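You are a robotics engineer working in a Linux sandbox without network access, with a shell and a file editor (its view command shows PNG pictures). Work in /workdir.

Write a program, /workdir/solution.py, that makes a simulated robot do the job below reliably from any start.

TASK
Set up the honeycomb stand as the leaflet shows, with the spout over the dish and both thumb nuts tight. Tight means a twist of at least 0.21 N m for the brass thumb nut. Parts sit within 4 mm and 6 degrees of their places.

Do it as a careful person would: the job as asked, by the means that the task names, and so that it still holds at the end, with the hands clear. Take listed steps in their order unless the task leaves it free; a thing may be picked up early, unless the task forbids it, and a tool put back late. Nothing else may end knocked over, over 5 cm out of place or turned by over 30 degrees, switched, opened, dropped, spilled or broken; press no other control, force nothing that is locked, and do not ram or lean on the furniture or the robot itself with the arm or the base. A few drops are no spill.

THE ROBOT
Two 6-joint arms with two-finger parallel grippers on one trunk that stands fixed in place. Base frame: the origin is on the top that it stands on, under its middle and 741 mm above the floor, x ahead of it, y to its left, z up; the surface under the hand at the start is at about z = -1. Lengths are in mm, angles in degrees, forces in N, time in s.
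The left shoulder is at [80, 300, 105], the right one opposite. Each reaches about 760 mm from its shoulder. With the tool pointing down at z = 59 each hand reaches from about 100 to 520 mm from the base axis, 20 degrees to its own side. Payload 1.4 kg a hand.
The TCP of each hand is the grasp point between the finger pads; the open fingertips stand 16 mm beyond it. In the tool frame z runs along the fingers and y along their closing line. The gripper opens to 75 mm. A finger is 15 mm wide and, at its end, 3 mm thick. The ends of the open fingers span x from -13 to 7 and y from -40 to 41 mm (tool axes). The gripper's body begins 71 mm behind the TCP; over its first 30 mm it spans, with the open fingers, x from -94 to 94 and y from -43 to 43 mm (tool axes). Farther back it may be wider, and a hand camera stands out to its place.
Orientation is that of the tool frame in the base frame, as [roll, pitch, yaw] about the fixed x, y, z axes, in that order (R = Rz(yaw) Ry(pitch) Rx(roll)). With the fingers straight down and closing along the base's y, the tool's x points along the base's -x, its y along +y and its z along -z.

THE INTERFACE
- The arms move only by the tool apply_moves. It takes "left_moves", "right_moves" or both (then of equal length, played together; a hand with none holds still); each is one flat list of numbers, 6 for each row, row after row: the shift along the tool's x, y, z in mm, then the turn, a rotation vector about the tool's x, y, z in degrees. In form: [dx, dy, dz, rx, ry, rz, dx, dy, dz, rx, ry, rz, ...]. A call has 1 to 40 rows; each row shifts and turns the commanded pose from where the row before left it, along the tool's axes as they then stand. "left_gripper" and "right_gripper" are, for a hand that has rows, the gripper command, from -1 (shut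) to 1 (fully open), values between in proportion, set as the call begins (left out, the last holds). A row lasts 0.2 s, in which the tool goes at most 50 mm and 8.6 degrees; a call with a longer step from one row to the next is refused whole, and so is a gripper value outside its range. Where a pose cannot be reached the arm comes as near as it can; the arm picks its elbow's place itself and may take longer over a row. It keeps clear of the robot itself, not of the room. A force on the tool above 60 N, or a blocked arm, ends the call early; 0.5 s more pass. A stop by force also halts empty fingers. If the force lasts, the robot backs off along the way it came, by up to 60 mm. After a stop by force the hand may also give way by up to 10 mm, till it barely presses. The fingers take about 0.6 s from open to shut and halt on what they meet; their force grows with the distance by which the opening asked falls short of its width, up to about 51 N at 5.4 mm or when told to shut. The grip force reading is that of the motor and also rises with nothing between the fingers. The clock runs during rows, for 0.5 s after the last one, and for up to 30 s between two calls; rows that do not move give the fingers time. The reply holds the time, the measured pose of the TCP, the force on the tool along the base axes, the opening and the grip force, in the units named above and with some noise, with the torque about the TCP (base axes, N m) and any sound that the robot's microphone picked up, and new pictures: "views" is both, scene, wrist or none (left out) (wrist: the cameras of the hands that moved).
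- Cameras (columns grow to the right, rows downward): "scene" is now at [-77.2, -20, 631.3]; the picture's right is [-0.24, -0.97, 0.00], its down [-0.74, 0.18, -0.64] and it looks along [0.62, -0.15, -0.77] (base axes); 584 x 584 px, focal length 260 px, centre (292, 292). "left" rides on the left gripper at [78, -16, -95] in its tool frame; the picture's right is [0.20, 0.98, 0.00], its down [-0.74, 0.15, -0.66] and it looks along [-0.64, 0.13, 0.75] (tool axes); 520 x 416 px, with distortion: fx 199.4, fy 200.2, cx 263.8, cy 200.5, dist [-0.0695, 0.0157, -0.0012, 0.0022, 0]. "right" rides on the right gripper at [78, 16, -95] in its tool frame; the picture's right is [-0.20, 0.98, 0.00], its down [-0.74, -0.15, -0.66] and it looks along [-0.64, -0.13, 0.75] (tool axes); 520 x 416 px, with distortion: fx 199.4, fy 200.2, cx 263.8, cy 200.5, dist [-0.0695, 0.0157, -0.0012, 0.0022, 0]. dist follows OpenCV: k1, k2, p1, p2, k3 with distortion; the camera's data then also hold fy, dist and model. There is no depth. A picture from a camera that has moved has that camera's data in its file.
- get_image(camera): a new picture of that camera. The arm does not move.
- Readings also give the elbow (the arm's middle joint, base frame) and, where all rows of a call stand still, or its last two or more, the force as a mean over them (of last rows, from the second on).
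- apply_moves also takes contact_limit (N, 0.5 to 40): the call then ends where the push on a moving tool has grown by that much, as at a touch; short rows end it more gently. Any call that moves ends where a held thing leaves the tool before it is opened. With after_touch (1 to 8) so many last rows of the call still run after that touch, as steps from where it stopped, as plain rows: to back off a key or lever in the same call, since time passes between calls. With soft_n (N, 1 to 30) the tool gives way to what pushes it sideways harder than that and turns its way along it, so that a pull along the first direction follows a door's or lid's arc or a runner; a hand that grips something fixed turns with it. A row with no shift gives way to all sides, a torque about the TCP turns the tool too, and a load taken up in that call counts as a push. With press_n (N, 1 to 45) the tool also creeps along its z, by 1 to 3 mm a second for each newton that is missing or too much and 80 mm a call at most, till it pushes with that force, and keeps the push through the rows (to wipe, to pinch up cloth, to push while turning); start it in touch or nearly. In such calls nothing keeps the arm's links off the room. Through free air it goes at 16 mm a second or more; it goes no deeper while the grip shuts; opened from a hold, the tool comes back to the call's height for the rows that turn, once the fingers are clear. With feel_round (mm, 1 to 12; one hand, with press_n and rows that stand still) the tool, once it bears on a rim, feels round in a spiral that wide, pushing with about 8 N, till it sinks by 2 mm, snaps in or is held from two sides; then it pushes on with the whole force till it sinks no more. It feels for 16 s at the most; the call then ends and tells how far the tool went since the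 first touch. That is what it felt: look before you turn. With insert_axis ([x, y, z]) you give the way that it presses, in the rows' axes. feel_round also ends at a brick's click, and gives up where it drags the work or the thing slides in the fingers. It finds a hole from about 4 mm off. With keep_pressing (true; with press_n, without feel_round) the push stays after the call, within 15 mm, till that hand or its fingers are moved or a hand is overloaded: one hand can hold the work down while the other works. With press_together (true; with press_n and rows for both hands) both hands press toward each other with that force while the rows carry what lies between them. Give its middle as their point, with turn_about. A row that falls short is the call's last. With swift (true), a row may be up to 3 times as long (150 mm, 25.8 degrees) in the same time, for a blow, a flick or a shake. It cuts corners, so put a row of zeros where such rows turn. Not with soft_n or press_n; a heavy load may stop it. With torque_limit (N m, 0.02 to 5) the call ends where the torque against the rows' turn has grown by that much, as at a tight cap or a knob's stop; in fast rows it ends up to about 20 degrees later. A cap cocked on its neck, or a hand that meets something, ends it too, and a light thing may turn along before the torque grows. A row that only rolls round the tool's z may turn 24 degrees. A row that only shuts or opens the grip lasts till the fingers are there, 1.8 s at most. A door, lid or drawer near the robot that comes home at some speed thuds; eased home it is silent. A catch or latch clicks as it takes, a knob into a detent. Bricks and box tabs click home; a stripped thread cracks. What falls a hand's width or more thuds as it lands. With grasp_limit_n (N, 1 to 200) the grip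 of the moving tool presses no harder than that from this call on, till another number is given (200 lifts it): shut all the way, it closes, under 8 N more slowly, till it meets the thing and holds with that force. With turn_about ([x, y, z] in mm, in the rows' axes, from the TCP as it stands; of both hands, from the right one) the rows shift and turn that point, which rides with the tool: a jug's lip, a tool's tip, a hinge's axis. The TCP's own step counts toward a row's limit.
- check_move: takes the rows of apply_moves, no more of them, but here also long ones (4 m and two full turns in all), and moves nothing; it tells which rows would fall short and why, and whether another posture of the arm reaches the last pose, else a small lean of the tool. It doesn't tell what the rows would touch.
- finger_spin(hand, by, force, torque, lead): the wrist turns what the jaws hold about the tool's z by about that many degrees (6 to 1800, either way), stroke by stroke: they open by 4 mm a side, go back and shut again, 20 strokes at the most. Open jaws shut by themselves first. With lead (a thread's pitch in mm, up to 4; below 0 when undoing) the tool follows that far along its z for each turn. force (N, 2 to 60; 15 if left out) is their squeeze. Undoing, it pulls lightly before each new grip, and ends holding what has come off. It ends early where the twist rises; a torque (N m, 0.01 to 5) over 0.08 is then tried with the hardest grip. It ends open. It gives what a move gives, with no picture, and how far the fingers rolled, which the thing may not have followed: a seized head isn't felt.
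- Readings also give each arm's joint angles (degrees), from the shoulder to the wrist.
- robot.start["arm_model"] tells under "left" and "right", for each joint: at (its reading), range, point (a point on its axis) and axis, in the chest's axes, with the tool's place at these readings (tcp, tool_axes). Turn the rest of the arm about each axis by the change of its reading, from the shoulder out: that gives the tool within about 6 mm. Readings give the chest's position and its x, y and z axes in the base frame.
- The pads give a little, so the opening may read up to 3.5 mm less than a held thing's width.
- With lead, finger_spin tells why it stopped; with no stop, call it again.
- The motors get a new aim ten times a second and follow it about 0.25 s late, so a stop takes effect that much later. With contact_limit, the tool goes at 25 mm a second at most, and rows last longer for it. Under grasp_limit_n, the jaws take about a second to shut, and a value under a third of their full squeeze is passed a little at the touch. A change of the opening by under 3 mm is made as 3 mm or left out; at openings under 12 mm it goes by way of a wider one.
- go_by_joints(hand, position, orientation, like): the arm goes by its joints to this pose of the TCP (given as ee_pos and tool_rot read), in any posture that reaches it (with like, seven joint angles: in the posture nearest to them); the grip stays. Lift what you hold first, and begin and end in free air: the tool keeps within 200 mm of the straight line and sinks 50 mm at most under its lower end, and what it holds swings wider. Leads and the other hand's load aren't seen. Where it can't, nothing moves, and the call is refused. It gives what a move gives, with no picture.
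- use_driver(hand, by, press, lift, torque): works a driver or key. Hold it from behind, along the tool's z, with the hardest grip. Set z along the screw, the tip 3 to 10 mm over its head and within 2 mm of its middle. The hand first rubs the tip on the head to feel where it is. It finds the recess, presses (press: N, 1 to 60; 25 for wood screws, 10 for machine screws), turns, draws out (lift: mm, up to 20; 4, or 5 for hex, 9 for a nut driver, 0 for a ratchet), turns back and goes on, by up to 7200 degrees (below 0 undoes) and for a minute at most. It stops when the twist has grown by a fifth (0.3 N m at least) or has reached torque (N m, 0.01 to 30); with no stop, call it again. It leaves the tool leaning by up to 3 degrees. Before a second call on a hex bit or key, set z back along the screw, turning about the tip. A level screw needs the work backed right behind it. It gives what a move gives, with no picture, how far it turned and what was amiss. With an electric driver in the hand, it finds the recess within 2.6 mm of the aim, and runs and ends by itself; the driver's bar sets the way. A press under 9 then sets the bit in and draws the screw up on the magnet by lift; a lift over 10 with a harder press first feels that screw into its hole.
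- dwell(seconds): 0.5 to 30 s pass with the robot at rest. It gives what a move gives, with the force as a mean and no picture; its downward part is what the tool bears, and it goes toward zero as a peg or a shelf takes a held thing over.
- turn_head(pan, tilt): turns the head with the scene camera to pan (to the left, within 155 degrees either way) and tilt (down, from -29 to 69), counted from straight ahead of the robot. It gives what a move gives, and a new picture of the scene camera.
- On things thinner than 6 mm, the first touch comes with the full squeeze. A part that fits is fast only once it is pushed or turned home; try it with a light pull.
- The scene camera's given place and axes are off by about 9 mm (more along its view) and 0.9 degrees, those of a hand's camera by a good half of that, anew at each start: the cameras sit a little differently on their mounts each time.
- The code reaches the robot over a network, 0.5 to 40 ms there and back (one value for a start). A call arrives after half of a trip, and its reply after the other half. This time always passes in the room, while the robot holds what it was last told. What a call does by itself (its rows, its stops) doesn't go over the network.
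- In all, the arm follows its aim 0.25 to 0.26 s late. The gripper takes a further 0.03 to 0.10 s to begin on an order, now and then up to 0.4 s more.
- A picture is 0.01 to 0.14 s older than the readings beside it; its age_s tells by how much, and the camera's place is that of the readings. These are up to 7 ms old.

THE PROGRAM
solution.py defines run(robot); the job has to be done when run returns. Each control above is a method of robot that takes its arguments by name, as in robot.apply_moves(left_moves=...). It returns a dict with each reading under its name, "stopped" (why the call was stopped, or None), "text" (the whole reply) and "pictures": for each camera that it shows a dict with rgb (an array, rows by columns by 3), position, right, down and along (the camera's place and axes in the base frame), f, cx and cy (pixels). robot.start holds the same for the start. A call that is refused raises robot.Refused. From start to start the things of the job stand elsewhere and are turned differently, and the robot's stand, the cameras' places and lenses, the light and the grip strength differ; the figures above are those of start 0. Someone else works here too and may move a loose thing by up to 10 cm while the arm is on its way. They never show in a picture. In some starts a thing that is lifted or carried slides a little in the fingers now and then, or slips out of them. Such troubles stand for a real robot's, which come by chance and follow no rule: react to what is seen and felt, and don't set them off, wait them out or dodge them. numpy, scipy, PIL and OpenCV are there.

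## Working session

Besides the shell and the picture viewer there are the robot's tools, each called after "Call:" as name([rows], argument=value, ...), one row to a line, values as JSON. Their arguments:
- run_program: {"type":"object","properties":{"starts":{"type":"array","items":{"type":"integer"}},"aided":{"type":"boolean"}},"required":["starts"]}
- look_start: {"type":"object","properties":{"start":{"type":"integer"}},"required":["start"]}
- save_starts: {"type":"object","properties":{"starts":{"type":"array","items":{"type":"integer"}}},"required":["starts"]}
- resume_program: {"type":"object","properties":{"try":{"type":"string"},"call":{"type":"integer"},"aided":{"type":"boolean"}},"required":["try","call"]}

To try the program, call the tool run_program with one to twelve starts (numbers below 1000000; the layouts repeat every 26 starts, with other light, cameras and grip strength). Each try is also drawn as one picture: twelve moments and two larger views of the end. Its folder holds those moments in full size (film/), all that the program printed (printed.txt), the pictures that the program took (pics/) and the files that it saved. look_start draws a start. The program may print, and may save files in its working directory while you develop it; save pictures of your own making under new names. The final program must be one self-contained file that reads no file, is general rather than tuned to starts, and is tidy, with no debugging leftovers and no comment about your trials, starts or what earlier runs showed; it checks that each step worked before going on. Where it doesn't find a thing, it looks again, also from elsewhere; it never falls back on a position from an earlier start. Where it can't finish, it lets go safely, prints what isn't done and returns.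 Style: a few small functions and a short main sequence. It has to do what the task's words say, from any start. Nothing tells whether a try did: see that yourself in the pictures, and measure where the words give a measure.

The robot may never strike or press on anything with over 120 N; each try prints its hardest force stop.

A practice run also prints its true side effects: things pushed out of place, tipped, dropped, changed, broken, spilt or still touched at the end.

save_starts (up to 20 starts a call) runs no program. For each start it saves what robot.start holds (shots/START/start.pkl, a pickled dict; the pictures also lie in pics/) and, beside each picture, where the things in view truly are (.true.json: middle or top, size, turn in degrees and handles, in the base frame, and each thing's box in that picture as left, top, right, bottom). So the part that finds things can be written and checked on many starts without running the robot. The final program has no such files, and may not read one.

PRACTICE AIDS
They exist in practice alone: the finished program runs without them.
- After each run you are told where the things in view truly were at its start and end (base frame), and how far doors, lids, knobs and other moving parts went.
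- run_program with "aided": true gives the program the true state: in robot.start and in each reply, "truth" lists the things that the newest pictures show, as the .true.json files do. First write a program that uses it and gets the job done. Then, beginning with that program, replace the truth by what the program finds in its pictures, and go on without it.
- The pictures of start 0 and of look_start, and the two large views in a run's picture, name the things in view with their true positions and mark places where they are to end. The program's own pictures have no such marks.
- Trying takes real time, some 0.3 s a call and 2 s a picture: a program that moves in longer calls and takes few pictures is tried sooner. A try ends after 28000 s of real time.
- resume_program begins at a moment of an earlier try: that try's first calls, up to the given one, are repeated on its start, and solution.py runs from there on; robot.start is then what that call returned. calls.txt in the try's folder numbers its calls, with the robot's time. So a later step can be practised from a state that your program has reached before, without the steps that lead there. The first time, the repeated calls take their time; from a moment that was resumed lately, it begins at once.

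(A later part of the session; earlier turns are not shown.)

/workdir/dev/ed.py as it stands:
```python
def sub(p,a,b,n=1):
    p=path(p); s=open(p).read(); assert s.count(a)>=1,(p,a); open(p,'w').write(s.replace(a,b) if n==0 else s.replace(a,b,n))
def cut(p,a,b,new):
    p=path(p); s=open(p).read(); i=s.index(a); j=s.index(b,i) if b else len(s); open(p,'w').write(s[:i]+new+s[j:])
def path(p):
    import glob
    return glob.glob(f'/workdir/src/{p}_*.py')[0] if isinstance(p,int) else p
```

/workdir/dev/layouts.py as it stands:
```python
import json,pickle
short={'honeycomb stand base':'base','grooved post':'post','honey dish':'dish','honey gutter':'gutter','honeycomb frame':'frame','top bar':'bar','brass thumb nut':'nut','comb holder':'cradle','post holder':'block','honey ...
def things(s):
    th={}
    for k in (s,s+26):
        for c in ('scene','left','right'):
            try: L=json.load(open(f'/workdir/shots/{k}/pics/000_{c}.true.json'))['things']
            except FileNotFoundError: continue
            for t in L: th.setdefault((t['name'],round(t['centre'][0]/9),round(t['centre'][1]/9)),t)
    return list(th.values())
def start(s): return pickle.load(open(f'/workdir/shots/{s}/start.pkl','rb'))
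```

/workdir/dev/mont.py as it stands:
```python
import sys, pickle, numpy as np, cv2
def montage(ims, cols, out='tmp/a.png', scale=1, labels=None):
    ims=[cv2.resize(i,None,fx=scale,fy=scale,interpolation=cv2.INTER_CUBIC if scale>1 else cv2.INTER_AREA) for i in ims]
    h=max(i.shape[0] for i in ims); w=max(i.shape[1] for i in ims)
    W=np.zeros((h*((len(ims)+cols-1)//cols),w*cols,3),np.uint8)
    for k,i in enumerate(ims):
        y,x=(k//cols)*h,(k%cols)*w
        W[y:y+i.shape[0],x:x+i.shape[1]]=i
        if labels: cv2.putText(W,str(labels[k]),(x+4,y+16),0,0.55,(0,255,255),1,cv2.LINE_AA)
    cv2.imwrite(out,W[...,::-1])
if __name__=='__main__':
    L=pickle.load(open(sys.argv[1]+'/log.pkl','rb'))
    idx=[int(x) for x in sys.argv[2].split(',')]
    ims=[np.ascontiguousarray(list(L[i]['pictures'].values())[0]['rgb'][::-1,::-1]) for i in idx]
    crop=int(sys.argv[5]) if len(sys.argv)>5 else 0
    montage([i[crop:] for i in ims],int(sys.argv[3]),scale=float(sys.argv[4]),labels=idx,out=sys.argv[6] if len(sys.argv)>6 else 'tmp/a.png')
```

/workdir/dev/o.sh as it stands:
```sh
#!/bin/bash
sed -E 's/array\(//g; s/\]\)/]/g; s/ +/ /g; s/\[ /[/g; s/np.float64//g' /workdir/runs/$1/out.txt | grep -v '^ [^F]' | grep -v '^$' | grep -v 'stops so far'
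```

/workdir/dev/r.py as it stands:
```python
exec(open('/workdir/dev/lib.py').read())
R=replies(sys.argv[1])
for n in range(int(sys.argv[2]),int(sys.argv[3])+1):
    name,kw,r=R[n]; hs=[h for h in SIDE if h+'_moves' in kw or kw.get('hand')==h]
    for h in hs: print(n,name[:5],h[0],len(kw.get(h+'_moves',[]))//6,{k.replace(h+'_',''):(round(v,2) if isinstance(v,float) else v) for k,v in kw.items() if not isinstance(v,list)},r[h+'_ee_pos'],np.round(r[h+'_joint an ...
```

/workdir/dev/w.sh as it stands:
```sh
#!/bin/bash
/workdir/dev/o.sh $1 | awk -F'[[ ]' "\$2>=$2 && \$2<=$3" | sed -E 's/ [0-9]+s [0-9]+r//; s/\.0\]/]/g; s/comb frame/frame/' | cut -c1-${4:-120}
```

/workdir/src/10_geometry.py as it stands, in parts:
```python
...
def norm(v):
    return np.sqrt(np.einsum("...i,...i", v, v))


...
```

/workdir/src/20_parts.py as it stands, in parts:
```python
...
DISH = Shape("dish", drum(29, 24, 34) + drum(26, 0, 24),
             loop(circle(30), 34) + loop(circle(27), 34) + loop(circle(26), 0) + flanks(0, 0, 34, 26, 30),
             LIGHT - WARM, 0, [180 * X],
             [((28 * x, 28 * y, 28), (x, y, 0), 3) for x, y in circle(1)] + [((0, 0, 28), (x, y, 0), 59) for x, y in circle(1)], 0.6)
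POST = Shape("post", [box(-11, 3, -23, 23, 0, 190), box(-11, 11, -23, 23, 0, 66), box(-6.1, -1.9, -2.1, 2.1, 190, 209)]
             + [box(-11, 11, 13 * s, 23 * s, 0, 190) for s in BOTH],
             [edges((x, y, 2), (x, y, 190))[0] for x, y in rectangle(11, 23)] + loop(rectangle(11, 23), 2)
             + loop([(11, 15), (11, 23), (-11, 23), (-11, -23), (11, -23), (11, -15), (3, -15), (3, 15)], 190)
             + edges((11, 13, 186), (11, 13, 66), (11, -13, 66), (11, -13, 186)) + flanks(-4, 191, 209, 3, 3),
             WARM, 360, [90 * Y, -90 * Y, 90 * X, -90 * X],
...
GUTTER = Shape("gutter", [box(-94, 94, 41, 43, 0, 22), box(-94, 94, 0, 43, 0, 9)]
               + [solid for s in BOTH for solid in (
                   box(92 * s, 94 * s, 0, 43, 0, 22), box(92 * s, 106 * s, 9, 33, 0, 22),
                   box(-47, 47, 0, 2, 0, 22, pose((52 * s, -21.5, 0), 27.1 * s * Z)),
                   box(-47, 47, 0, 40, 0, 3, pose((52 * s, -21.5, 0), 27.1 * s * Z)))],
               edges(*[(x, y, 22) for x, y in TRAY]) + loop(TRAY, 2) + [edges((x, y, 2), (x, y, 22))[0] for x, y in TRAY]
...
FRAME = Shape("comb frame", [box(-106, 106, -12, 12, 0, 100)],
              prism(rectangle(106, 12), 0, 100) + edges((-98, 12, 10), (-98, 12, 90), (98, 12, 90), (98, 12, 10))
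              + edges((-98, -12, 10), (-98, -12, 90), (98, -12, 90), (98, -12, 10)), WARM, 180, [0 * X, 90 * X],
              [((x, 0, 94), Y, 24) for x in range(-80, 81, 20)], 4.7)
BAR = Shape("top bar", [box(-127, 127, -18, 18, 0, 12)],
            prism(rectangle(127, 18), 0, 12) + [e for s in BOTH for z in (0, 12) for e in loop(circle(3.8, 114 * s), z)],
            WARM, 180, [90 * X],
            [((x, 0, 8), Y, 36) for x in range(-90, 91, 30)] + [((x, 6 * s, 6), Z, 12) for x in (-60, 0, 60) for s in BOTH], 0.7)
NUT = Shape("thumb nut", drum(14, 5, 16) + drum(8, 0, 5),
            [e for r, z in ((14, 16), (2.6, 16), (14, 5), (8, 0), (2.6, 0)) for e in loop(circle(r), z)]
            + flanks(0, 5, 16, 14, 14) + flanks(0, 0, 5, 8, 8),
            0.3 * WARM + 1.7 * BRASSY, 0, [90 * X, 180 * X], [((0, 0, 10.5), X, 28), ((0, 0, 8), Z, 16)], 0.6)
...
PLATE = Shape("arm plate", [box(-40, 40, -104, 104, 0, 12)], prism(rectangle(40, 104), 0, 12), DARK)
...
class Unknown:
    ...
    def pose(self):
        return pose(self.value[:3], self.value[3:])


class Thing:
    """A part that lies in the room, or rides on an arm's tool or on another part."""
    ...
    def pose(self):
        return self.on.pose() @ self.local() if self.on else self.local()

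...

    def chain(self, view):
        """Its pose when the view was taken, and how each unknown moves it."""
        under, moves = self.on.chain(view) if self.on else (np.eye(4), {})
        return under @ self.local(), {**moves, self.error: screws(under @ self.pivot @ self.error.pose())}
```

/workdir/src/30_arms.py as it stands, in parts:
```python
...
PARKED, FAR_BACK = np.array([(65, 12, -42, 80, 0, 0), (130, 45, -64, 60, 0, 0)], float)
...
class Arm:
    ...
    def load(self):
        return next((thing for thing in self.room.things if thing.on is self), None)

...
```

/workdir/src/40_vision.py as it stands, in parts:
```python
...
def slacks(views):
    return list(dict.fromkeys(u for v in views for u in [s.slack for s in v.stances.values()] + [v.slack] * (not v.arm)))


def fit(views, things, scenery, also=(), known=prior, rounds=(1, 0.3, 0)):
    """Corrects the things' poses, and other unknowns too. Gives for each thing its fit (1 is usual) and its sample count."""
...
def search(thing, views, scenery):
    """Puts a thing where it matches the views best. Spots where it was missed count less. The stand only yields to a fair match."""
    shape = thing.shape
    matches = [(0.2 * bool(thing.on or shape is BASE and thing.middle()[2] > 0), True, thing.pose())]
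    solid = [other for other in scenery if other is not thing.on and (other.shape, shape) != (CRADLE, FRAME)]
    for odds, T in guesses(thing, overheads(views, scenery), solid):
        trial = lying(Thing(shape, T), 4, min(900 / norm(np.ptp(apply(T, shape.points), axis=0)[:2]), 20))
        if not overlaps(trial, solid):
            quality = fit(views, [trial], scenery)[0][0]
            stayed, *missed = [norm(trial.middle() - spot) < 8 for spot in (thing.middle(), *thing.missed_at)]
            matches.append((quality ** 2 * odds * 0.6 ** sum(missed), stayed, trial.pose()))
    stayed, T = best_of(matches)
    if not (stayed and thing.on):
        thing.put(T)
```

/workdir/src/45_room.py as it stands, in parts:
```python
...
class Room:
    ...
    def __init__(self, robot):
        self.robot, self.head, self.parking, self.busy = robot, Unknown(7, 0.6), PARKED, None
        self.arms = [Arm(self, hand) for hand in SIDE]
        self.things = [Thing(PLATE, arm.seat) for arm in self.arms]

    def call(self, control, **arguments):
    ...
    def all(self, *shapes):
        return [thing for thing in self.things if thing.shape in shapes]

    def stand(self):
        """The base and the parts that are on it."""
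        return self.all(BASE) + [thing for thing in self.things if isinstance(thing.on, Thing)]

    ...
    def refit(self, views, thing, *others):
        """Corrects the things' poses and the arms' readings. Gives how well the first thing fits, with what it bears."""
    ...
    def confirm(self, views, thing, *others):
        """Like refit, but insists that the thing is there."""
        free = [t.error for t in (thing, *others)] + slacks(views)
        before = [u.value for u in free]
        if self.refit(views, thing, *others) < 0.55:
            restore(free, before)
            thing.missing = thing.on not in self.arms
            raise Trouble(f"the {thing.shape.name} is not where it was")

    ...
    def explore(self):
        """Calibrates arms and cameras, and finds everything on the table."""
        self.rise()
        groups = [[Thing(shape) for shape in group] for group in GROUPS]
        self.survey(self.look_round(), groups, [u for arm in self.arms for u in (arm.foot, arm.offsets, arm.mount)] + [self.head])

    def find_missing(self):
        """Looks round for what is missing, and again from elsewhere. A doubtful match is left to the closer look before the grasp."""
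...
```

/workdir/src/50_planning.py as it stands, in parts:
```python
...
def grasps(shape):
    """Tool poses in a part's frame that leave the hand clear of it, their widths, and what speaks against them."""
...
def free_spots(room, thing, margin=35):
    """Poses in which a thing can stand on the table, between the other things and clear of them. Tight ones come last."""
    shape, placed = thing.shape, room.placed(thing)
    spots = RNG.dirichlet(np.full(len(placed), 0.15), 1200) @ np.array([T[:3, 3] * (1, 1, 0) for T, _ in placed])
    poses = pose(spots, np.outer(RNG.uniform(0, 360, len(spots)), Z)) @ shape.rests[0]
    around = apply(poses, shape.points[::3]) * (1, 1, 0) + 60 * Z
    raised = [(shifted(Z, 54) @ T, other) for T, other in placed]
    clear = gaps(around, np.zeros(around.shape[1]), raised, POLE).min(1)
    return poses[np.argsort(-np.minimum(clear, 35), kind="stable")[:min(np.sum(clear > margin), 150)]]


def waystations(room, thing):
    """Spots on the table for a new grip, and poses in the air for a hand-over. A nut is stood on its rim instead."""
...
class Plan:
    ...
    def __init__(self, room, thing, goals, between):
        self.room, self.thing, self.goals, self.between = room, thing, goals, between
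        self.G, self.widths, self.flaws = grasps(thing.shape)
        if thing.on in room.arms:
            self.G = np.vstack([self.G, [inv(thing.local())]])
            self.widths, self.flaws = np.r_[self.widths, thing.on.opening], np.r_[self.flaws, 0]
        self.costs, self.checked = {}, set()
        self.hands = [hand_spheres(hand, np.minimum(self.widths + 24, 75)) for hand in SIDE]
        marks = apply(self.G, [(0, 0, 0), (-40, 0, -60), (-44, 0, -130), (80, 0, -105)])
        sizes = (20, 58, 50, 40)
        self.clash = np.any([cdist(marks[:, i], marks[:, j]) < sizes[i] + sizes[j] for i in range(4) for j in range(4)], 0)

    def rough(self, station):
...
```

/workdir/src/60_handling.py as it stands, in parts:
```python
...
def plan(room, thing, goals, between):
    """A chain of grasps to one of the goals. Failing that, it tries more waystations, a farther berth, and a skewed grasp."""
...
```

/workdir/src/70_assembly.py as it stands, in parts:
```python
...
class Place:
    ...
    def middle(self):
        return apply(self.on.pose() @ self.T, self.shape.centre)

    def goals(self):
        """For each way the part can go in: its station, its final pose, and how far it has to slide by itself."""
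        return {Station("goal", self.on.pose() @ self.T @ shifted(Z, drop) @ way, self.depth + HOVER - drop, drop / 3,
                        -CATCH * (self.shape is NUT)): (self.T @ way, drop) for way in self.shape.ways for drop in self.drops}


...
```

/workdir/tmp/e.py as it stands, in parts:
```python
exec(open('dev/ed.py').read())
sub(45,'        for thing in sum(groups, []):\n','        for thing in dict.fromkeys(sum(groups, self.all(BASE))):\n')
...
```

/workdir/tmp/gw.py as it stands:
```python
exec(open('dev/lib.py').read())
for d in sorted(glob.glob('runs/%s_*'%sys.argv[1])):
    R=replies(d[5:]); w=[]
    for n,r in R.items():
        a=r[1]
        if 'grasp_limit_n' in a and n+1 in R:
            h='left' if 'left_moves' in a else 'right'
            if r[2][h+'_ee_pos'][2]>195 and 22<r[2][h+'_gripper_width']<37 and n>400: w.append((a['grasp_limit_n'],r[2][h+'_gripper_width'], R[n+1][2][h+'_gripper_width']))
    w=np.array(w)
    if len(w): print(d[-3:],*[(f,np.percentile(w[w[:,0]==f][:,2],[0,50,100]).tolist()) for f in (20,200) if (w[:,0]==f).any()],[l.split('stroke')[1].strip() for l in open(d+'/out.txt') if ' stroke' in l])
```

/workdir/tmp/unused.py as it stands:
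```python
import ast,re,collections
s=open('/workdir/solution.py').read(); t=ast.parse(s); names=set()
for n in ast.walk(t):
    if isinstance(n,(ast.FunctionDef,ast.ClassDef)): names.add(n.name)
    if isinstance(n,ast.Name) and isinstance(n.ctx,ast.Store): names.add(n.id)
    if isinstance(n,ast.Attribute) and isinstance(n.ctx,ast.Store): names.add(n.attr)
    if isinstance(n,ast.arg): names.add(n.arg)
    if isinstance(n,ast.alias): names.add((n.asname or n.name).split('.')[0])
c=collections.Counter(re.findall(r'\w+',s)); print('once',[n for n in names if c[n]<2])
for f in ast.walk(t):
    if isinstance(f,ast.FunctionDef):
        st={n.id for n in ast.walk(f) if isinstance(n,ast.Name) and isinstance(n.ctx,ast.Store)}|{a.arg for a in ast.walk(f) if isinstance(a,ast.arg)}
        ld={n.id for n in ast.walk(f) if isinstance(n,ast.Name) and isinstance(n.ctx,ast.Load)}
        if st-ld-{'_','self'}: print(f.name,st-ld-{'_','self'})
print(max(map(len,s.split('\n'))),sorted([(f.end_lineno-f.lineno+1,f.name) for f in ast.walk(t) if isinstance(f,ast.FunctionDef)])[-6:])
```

View /workdir/tmp/v.png

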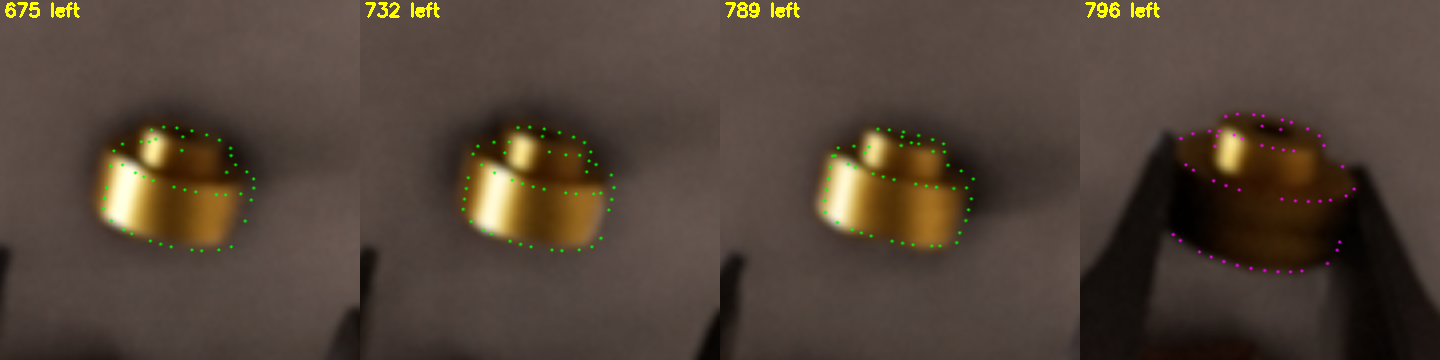

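```bash
cd /workdir && python - <<'E'
exec(open('dev/ed.py').read())
sub(50,'''    """Poses in which a thing can stand on the table, between the other things and clear of them. Tight ones come last."""''',
'''    """Poses in which a thing can stand on the known part of the table, clear of the other things. Tight ones come last."""''')
sub(50,"RNG.dirichlet(np.full(len(placed), 0.15), 1200) @ np.array([T[:3, 3] * (1, 1, 0) for T, _ in placed])","RNG.dirichlet(np.full(len(room.ground), 0.12), 1200) @ room.ground")
sub(45,'''        self.things = [Thing(PLATE, arm.seat) for arm in self.arms]
''','''        self.things, self.ground = [Thing(PLATE, arm.seat) for arm in self.arms], None
''')
sub(45,'''arm.offsets, arm.mount)] + [self.head])
''','''arm.offsets, arm.mount)] + [self.head])
        self.ground = np.array([thing.middle() * (1, 1, 0) for thing in self.things if not thing.missing])
''')
sub(50,'''        self.clash = np.any([cdist(marks[:, i], marks[:, j]) < sizes[i] + sizes[j] for i in range(4) for j in range(4)], 0)
''','''        apart = np.min([np.float32(cdist(marks[:, i], marks[:, j])) - sizes[i] - sizes[j] for i in range(4) for j in range(4)], 0)
        apart[-1] += 15 * (thing.on in room.arms)
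        self.clash = apart < 0
''')
sub(20,'''    def chain(self, view):
        """Its pose when''','''    def misses(self, spot):
        """How often it was looked for in vain at a spot."""
        return sum(norm(spot - other) < 8 for other in self.missed_at)

    def chain(self, view):
        """Its pose when''')
sub(40,'''            quality = fit(views, [trial], scenery)[0][0]
            stayed, *missed = [norm(trial.middle() - spot) < 8 for spot in (thing.middle(), *thing.missed_at)]
            matches.append((quality ** 2 * odds * 0.6 ** sum(missed), stayed, trial.pose()))
''','''            quality, stayed = fit(views, [trial], scenery)[0][0], norm(trial.middle() - thing.middle()) < 8
            matches.append((quality ** 2 * odds * 0.6 ** thing.misses(trial.middle()), stayed, trial.pose()))
''')
sub(45,'''        """Like refit, but insists that the thing is there."""
        free = [t.error for t in (thing, *others)] + slacks(views)
        before = [u.value for u in free]
        if self.refit(views, thing, *others) < 0.55:
''','''        """Like refit, but insists that the thing is there; less so where the search has found it again."""
        free = [t.error for t in (thing, *others)] + slacks(views)
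        before, needed = [u.value for u in free], 0.55 * 0.75 ** min(thing.misses(thing.middle()), 2)
        if self.refit(views, thing, *others) < needed:
''')
E
cat > tmp/g2.py <<'E'
exec(open('dev/lib.py').read())
print({s.name:len(grasps(s)[0]) for s in (DISH,POST,GUTTER,FRAME,BAR,NUT)})
r0=pickle.load(open('runs/056_start340/ck_55.pkl','rb'))['room']
d=pickle.load(open('runs/056_start340/ck_245.pkl','rb')); room=d['room']; place=d['left'][0]; thing=place.thing; room.parking=PARKED
room.ground=np.array([t.middle()*(1,1,0) for t in r0.things]); print(len(free_spots(room,thing)))
for k in range(3):
    t=time.time(); ch=plan(room,thing,list(place.goals()),waystations(room,thing)); print([(s.kind,s.T[:3,3].round(),a.hand,G[:3,3].round()) for s,a,G,w in ch],room.parking[0],round(time.time()-t))
E
python tmp/g2.py
```

```text
{'dish': 1296, 'post': 1056, 'gutter': 212, 'comb frame': 448, 'top bar': 930, 'thumb nut': 576}
19
[('start', array([ 494., -347.,   30.]), 'right', array([-1., 42., 32.])), ('table', array([ 331., -262.,    0.]), 'right', array([-18., -38.,  22.])), ('goal', array([274.,  52.,  74.]), 'right', array([-18., -38.,  22.]))] 65.0 1
[('start', array([ 494., -347.,   30.]), 'right', array([-1., 42., 32.])), ('table', array([ 472., -304.,    0.]), 'right', array([-16., -39.,  21.])), ('goal', array([274.,  52.,  74.]), 'right', array([-16., -39.,  21.]))] 65.0 1
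[('start', array([ 494., -347.,   30.]), 'right', array([-1., 42., 32.])), ('table', array([ 385., -251.,    0.]), 'right', array([-18., -38.,  22.])), ('goal', array([274.,  52.,  74.]), 'right', array([-18., -38.,  22.]))] 65.0 1
```

```bash
cd /workdir && cat > tmp/g3.py <<'E'
exec(open('dev/lib.py').read())
seen=set()
for d in sorted(glob.glob('runs/0[45]*'),reverse=True):
    fs=sorted(glob.glob(d+'/ck_*.pkl'),key=lambda f:int(f.split('_')[-1][:-4])); lay=int(d.split('start')[1])%26
    if len(fs)<4 or lay in seen or int(fs[0].split('_')[-1][:-4])>120: continue
    seen.add(lay); r0=pickle.load(open(fs[0],'rb'))['room']; out={}
    for f in fs:
        c=pickle.load(open(f,'rb')); room=c['room']; room.ground=np.array([t.middle()*(1,1,0) for t in r0.things]); sh=c['left'][0].shape
        th=[t for t in room.all(sh) if t not in room.stand()]
        if th and sh.name not in out: out[sh.name]=(len(free_spots(room,th[0])),len(free_spots(room,th[0],20)))
    print(lay,*out.values())
E
python tmp/g3.py
```

```text
10 (94, 150) (150, 150) (10, 28) (31, 50) (57, 99) (150, 150)
9 (68, 137) (146, 150) (8, 20) (18, 52) (37, 90) (150, 150)
8 (37, 120) (69, 150) (0, 9) (10, 26) (61, 101) (150, 150)
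7 (69, 135) (145, 150) (4, 27) (23, 39) (45, 70) (150, 150)
6 (139, 150) (150, 150) (53, 85) (69, 113) (150, 150) (150, 150)
5 (150, 150) (150, 150) (28, 76) (52, 107) (72, 122) (150, 150)
4 (80, 150) (150, 150) (17, 35) (21, 62) (53, 95) (150, 150)
3 (44, 101) (82, 150) (4, 17) (18, 44) (52, 54) (150, 150)
2 (65, 150) (123, 150) (4, 29)
1 (119, 150) (150, 150) (21, 67) (52, 97) (75, 122) (150, 150)
0 (126, 150) (150, 150) (33, 66) (45, 99) (67, 122) (150, 150)
25 (104, 150) (150, 150) (47, 101) (62, 127) (92, 149) (150, 150)
17 (126, 150) (150, 150) (11, 41) (30, 89) (66, 145) (150, 150)
16 (103, 150) (150, 150) (17, 47) (28, 76) (78, 150) (150, 150)
12 (74, 150) (133, 150) (6, 17) (25, 53) (54, 82) (150, 150)
11 (115, 150) (150, 150) (36, 71) (36, 105) (67, 105) (150, 150)
24 (86, 150) (131, 150) (30, 51) (66, 124) (150, 150) (150, 150)
23 (82, 150) (143, 150) (3, 33) (15, 47) (49, 92) (150, 150)
22 (97, 150) (150, 150) (24, 37) (45, 87) (55, 97) (150, 150)
21 (134, 150) (150, 150) (22, 60) (55, 97) (106, 148) (150, 150)
18 (150, 150) (150, 150) (34, 68) (57, 117) (140, 150) (150, 150)
15 (113, 150) (150, 150) (17, 35) (36, 68) (56, 128) (150, 150)
14 (117, 150) (130, 150) (13, 39) (24, 84) (74, 100) (150, 150)
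13 (128, 150) (150, 150) (17, 30) (31, 69) (150, 150) (150, 150)
```

```bash
cd /workdir && python - <<'E'
exec(open('dev/ed.py').read())
sub(50,"0.12), 1200)","0.12), 8000)")
E
sed -i 's/print(len(free_spots(room,thing)))/t=time.time(); print(len(free_spots(room,thing)),time.time()-t)/' tmp/g2.py; python tmp/g2.py; python dev/r.py 056_start338 488 503 | cut -c1-200; dev/w.sh 056_start338 380 560 140;  dev/w.sh 056_start345 150 190 140
```

```text
{'dish': 1296, 'post': 1056, 'gutter': 212, 'comb frame': 448, 'top bar': 930, 'thumb nut': 576}
118 0.339954137802124
[('start', array([ 494., -347.,   30.]), 'right', array([-1., 42., 32.])), ('table', array([ 362., -233.,    0.]), 'right', array([-18., -38.,  22.])), ('goal', array([274.,  52.,  74.]), 'right', array([-18., -38.,  22.]))] 65.0 1
[('start', array([ 494., -347.,   30.]), 'right', array([-1., 42., 32.])), ('table', array([ 376., -232.,    0.]), 'right', array([-18., -38.,  22.])), ('goal', array([274.,  52.,  74.]), 'right', array([-18., -38.,  22.]))] 65.0 1
[('start', array([ 494., -347.,   30.]), 'right', array([-1., 42., 32.])), ('table', array([ 334., -284.,    0.]), 'right', array([-18., -38.,  22.])), ('goal', array([274.,  52.,  74.]), 'right', array([-18., -38.,  22.]))] 65.0 1
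488 apply r 2 {} [394.3, -151.5, 244.1] [17, 12, 0, 65, 84, 62, -70] F [-2.0, 0.7, -1.2] w 46.4 0.4  
489 apply r 1 {'grasp_limit_n': 200, 'gripper': -1.0} [394.4, -151.9, 243.9] [17, 12, 0, 65, 84, 61, -70] F [-2.3, -0.6, -0.2] w 25.8 50.8  
490 apply r 22 {'torque_limit': 0.34} [388.7, -159.8, 247.7] [24, 0, 0, 81, 63, 91, -6] F [1.3, 1.6, 1.3] w 25.8 51.1  
491 apply r 21 {'torque_limit': 0.34} [377.9, -159.2, 241.3] [32, 12, 0, 66, 86, 119, 60] F [-4.0, -5.0, 0.2] w 25.8 50.7  
492 apply r 1 {'gripper': 0.23} [379.2, -153.5, 239.9] [32, 12, 0, 65, 86, 118, 63] F [-0.4, -0.5, -0.9] w 45.8 0.1  
493 apply l 1 {} [301.5, 97.6, 44.1] [58, -11, 0, 150, 9, 112, -110] F [-0.9, 1.3, 8.6] w 11.6 0.0  
494 apply r 17 {} [395.9, -150.5, 245.7] [17, 12, 0, 65, 84, 62, -70] F [-0.8, 0.0, 0.1] w 45.8 1.3  
495 apply r 2 {} [393.9, -151.2, 243.3] [17, 12, 0, 65, 84, 61, -70] F [-2.1, 0.1, -1.7] w 45.8 0.2  
496 apply r 1 {'grasp_limit_n': 200, 'gripper': -1.0} [395.2, -144.9, 248.6] [17, 12, 0, 66, 83, 60, -71] F [0.1, 0.5, -0.3] w 0.0 39.3 stopped in row 1 (right hand): the held thing left the tool; 
497 go_by l 0 {'hand': 'left'} [305.2, 96.2, 48.1] [58, -11, 0, 150, 8, 112, -110] F [-0.6, 0.5, 0.1] w 11.9 0.1  
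498 go_by r 0 {'hand': 'right'} [394.8, -145.0, 248.3] [17, 12, 0, 65, 83, 60, -71] F [-1.4, -0.1, -0.4] w 0.0 38.9  
499 apply l 2 {} [305.0, 96.0, 48.1] [58, -11, 0, 150, 8, 112, -110] F [0.0, 0.4, -0.2] w 11.9 0.0  
500 apply l 1 {'gripper': -0.31} [304.9, 95.9, 48.1] [58, -11, 0, 150, 8, 112, -110] F [0.6, 0.5, -0.1] w 25.8 0.1  
501 apply l 6 {} [287.5, 104.9, 69.2] [61, -19, 0, 149, 18, 114, -107] F [1.4, -0.4, -1.2] w 25.8 0.1  
502 apply r 2 {} [395.0, -145.5, 248.4] [17, 12, 0, 65, 83, 59, -71] F [-1.5, 1.0, -1.7] w 0.0 39.4  
503 apply r 1 {'gripper': -0.63} [396.9, -144.0, 249.1] [17, 12, 0, 65, 83, 60, -71] F [0.2, 0.5, 0.4] w 13.9 0.1  
[462] INJECT 34.8
[462] PRINT thumb nut: injected
[470] checkpoint thumb nut
[470] stroke right 30 125.0
[476] steady True left 11.6 [-134.3 -66.8 46.8] [-3.4, 0.7, 10.9]
[479] conf thumb nut 2 [1] [0.8 -0.4 0.3] 1.0
[496] STOP stopped in row 1 (right hand): the held thing left the tool; the commanded pose is now the measured one
[496] TEXT stopped in row 1 (right hand): the held thing left the tool; the commanded pose is now the measured one
[498] PRINT thumb nut: stopped in row 1 (right hand): the held thing left the tool; the commanded pose is now the measured one
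[507] checkpoint thumb nut
[507] stroke right 40 125.0
[513] steady True left 11.6 [-141.2 -72.6 46] [0.3, 0.7, 7.8]
[516] conf thumb nut 2 [0.9] [-0.5 0.0 -0.4] 0.7
[535] STOP stopped in row 6 (right hand): the torque grew by the amount asked; the commanded pose is now the measured one
[535] TEXT stopped in row 6 (right hand): the torque grew by the amount asked; the commanded pose is now the measured one
[557] PRINT thumb nut: tight at 0.39 N m
[557] CINCH 15 1.00
[154] conf post 1 [1.4] [1.5 0.1 -0.5] 1.1
[154] took right 21.6 [0.1 3.4 133.2]
[165] conf base 4 [1.1] [-1.6 -0.6 -0] 0.0
[165] conf post 4 [1.1] [3.0 -0.1 1.1] 2.7
[167] PRINT post: out of reach
[168] checkpoint post
[172] conf post 2 [1.3] [-0.8 -0.1 0.4] 0.7
[182] conf post 1 [1.1] [1.0 -0.4 -1.3] 0.5
[182] took left 45.6 [1.3 0.4 61.2]
[188] conf post 2 [1.2] [-0.3 0.0 0.1] 0.1
```

```bash
cd /workdir && python tmp/gw.py 056 | cut -c1-170; cat tmp/cn.py; python tmp/cn.py 056 | cut -c1-200 | head -70
```

```text
337 (20, [25.5, 26.8, 27.3]) (200, [25.2, 26.5, 26.8]) ['right 55 125.0', 'right 50 125.0', 'left 45 122.5']
338 (20, [25.2, 26.7, 27.3]) (200, [24.9, 26.7, 34.8]) ['right 35 125.0', 'right 30 125.0', 'right 40 125.0', 'left 50 125.0']
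339 (20, [25.4, 26.7, 27.3]) (200, [25.7, 26.7, 27.0]) ['right 45 125.0', 'right 45 125.0']
341 (20, [25.6, 26.9, 27.5]) (200, [25.3, 26.6, 27.2]) ['right 40 115.0', 'right 45 117.5', 'right 45 125.0']
342 (20, [25.5, 26.8, 27.4]) (200, [25.3, 26.05, 27.1]) ['right 75 120.0', 'right 75 120.0', 'left 35 125.0']
343 (20, [25.3, 27.0, 27.4]) (200, [25.2, 26.299999999999997, 26.9]) ['right 45 125.0', 'right 40 122.5', 'left 75 120.0']
344 (20, [25.5, 26.9, 27.6]) (200, [25.5, 26.549999999999997, 26.9]) ['left 45 125.0', 'left 45 125.0']
345 (20, [25.2, 26.4, 27.3]) (200, [24.9, 26.25, 27.0]) ['right 45 125.0', 'right 50 125.0', 'left 50 125.0']
346 (20, [25.3, 26.799999999999997, 27.4]) (200, [25.1, 26.0, 26.9]) ['right 40 125.0', 'left 45 125.0']
347 (20, [25.4, 26.75, 27.3]) (200, [25.0, 26.7, 27.0]) ['right 55 125.0', 'right 60 125.0', 'left 50 125.0']
348 (20, [25.3, 26.6, 27.2]) (200, [25.0, 26.0, 26.9]) ['left 35 125.0', 'right 55 125.0']
import glob,sys,numpy as np
for f in sorted(glob.glob(f'/workdir/runs/{sys.argv[1]}*/cinch_*.npy')):
    L=np.load(f); y=L[:,2]; k=np.flatnonzero(~np.isnan(y)); k=k[k>=2]
    print(f.split('/')[-2][-3:],f.split('_')[-1][:-4],'G%.0f'%L[-1,6],'T',' '.join(f'{100*v:.0f}' for v in L[:,1]))
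    if len(k): print('      hand/nut',' '.join(f'{L[2,0]-L[i,0]:.0f}/{(y[k[0]]-y[i]+180)%360-180:.0f}' for i in k[1::max(1,len(k)//7)]))
337 599 G53 T -1 6 3 -5 1 14 13 13 14 19 35 29 26 34 41 39 44 46 69
      hand/nut 4/1 7/3 10/6 14/9 18/12 22/15 25/18 29/21
338 557 G51 T 1 3 2 15 27 25 30 35 33 36 35 41 44 41 46
      hand/nut 3/2 7/6 10/9 13/13 17/16 21/19
338 740 G50 T 0 -2 3 12 14 12 15 14 15 20 21 23 22 28 28 38 38 30 38 36 40 41 38
      hand/nut 3/4 7/7 11/11 14/14 18/17 21/20 25/23 29/24 33/25 37/26
339 474 G58 T -1 3 -1 15 20 22 21 26 27 33 33 37 40 47 48
      hand/nut 3/2 7/6 10/10 14/13 17/17 21/21
339 654 G58 T -1 0 -1 13 16 13 15 19 19 15 24 25 31 33 47 41 51
      hand/nut 3/2 7/6 10/10 14/14 18/17 22/21 25/25
341 579 G54 T 2 4 -2 15 21 24 25 19 21 24 33 29 34 35 41 40 39 83 38 45
      hand/nut 3/1 7/4 10/8 14/12 17/14 21/18 25/20 29/24
341 754 G54 T 1 2 2 8 15 17 18 29 27 24 35 31 36 47 45 51
      hand/nut 3/4 7/7 10/11 14/14 17/18 21/22
342 525 G55 T -1 3 -2 18 20 20 28 31 35 42 41 44
      hand/nut 3/2 7/6 10/9 14/12
342 732 G55 T 0 3 -3 10 16 14 19 25 25 26 34 41 42 42
      hand/nut 3/3 7/6 10/10 13/13 17/17
343 536 G57 T 3 1 -1 15 20 17 14 11 13 21 31 31 41 34 38 46
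      hand/nut 3/1 7/1 11/1 14/4 18/7 21/10
343 741 G57 T 0 -2 3 12 13 17 13 17 24 21 27 21 28 31 42 35 41 38
      hand/nut 3/1 6/4 10/8 14/11 18/15 21/18 25/22
344 521 G56 T -1 1 0 17 20 23 21 25 27 30 31 33 40 35 42
      hand/nut 3/3 6/6 10/10 13/13 17/17 21/21
344 751 G56 T 1 -2 0 17 18 21 24 23 31 28 28 33 39 43 41 47
      hand/nut 3/3 7/5 10/8 14/12 18/16 22/19
345 701 G51 T -1 2 6 4 4 5 -1 4 7 5 5 11 10 13 16 15 20 23 25 23 27 30 36 37 38 50 47 50
      hand/nut 3/1 7/1 11/3 14/6 19/10 22/13 26/16 29/19 33/22 37/26 40/29 44/32
345 912 G50 T 4 -1 -1 8 11 25 11 17 13 13 9 7 -6 14 21 24 27 25 34 34 30 36 31 40 39 45
      hand/nut 3/2 7/3 11/4 15/4 19/4 22/6 26/9 30/13 34/16 38/19 41/22
346 564 G53 T 3 1 2 16 21 24 28 37 35 37 44 47 53
      hand/nut 3/2 7/6 10/10 14/13 17/16
346 883 G53 T 0 1 1 16 17 17 23 26 25 29 41 47 48 52
      hand/nut 3/3 6/6 10/10 14/13 17/17
347 593 G59 T 5 4 3 15 19 14 25 20 12 22 26 29 33 31 41 39 45 34 50 52
      hand/nut 4/2 7/6 11/10 14/13 18/17 22/21 26/24 30/28
347 774 G59 T 2 4 1 13 11 16 17 18 20 47 19 25 23 30 40 60 39 45 42 49
      hand/nut 3/3 7/7 11/11 14/14 18/18 22/22 26/25 29/29
348 526 G58 T -1 0 1 14 19 28 33 35 55 39 42 39 47
      hand/nut 3/3 6/6 10/9 13/13 17/16
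348 692 G50 T 4 -2 4 11 15 14 13 11 16 12 7 14 8 3 -6 9 12 13 17 22 28 29 28 30 33 43 38 40 46 42
      hand/nut 3/2 11/3 19/3 26/3 34/10 41/16 48/22
```

```bash
cd /workdir && cp -r src bak/src_15 && dev/mk.sh && python tmp/unused.py; wc solution.py; cp solution.py bak/final_15.py; cat dev/mk.sh
```

```text
1864 solution.py
once []
141 [(24, 'bring'), (26, 'candidates'), (29, 'overheads'), (30, 'chain'), (34, 'tighten'), (42, 'route')]
 1864 12523 95245 solution.py
#!/bin/bash
# dev/mk.sh exp.py : src + harness + experiment -> solution.py
cd /workdir; python3 - "$@" <<'P'
import glob,sys
files=sorted(glob.glob('src/[0-9]*.py'))+(['dev/harness.py']+sys.argv[1:] if sys.argv[1:] else [])
open('solution.py','w').write('\n\n'.join(open(f).read().strip()+'\n' for f in files))
P
python3 -m py_compile solution.py && wc -l solution.py
```

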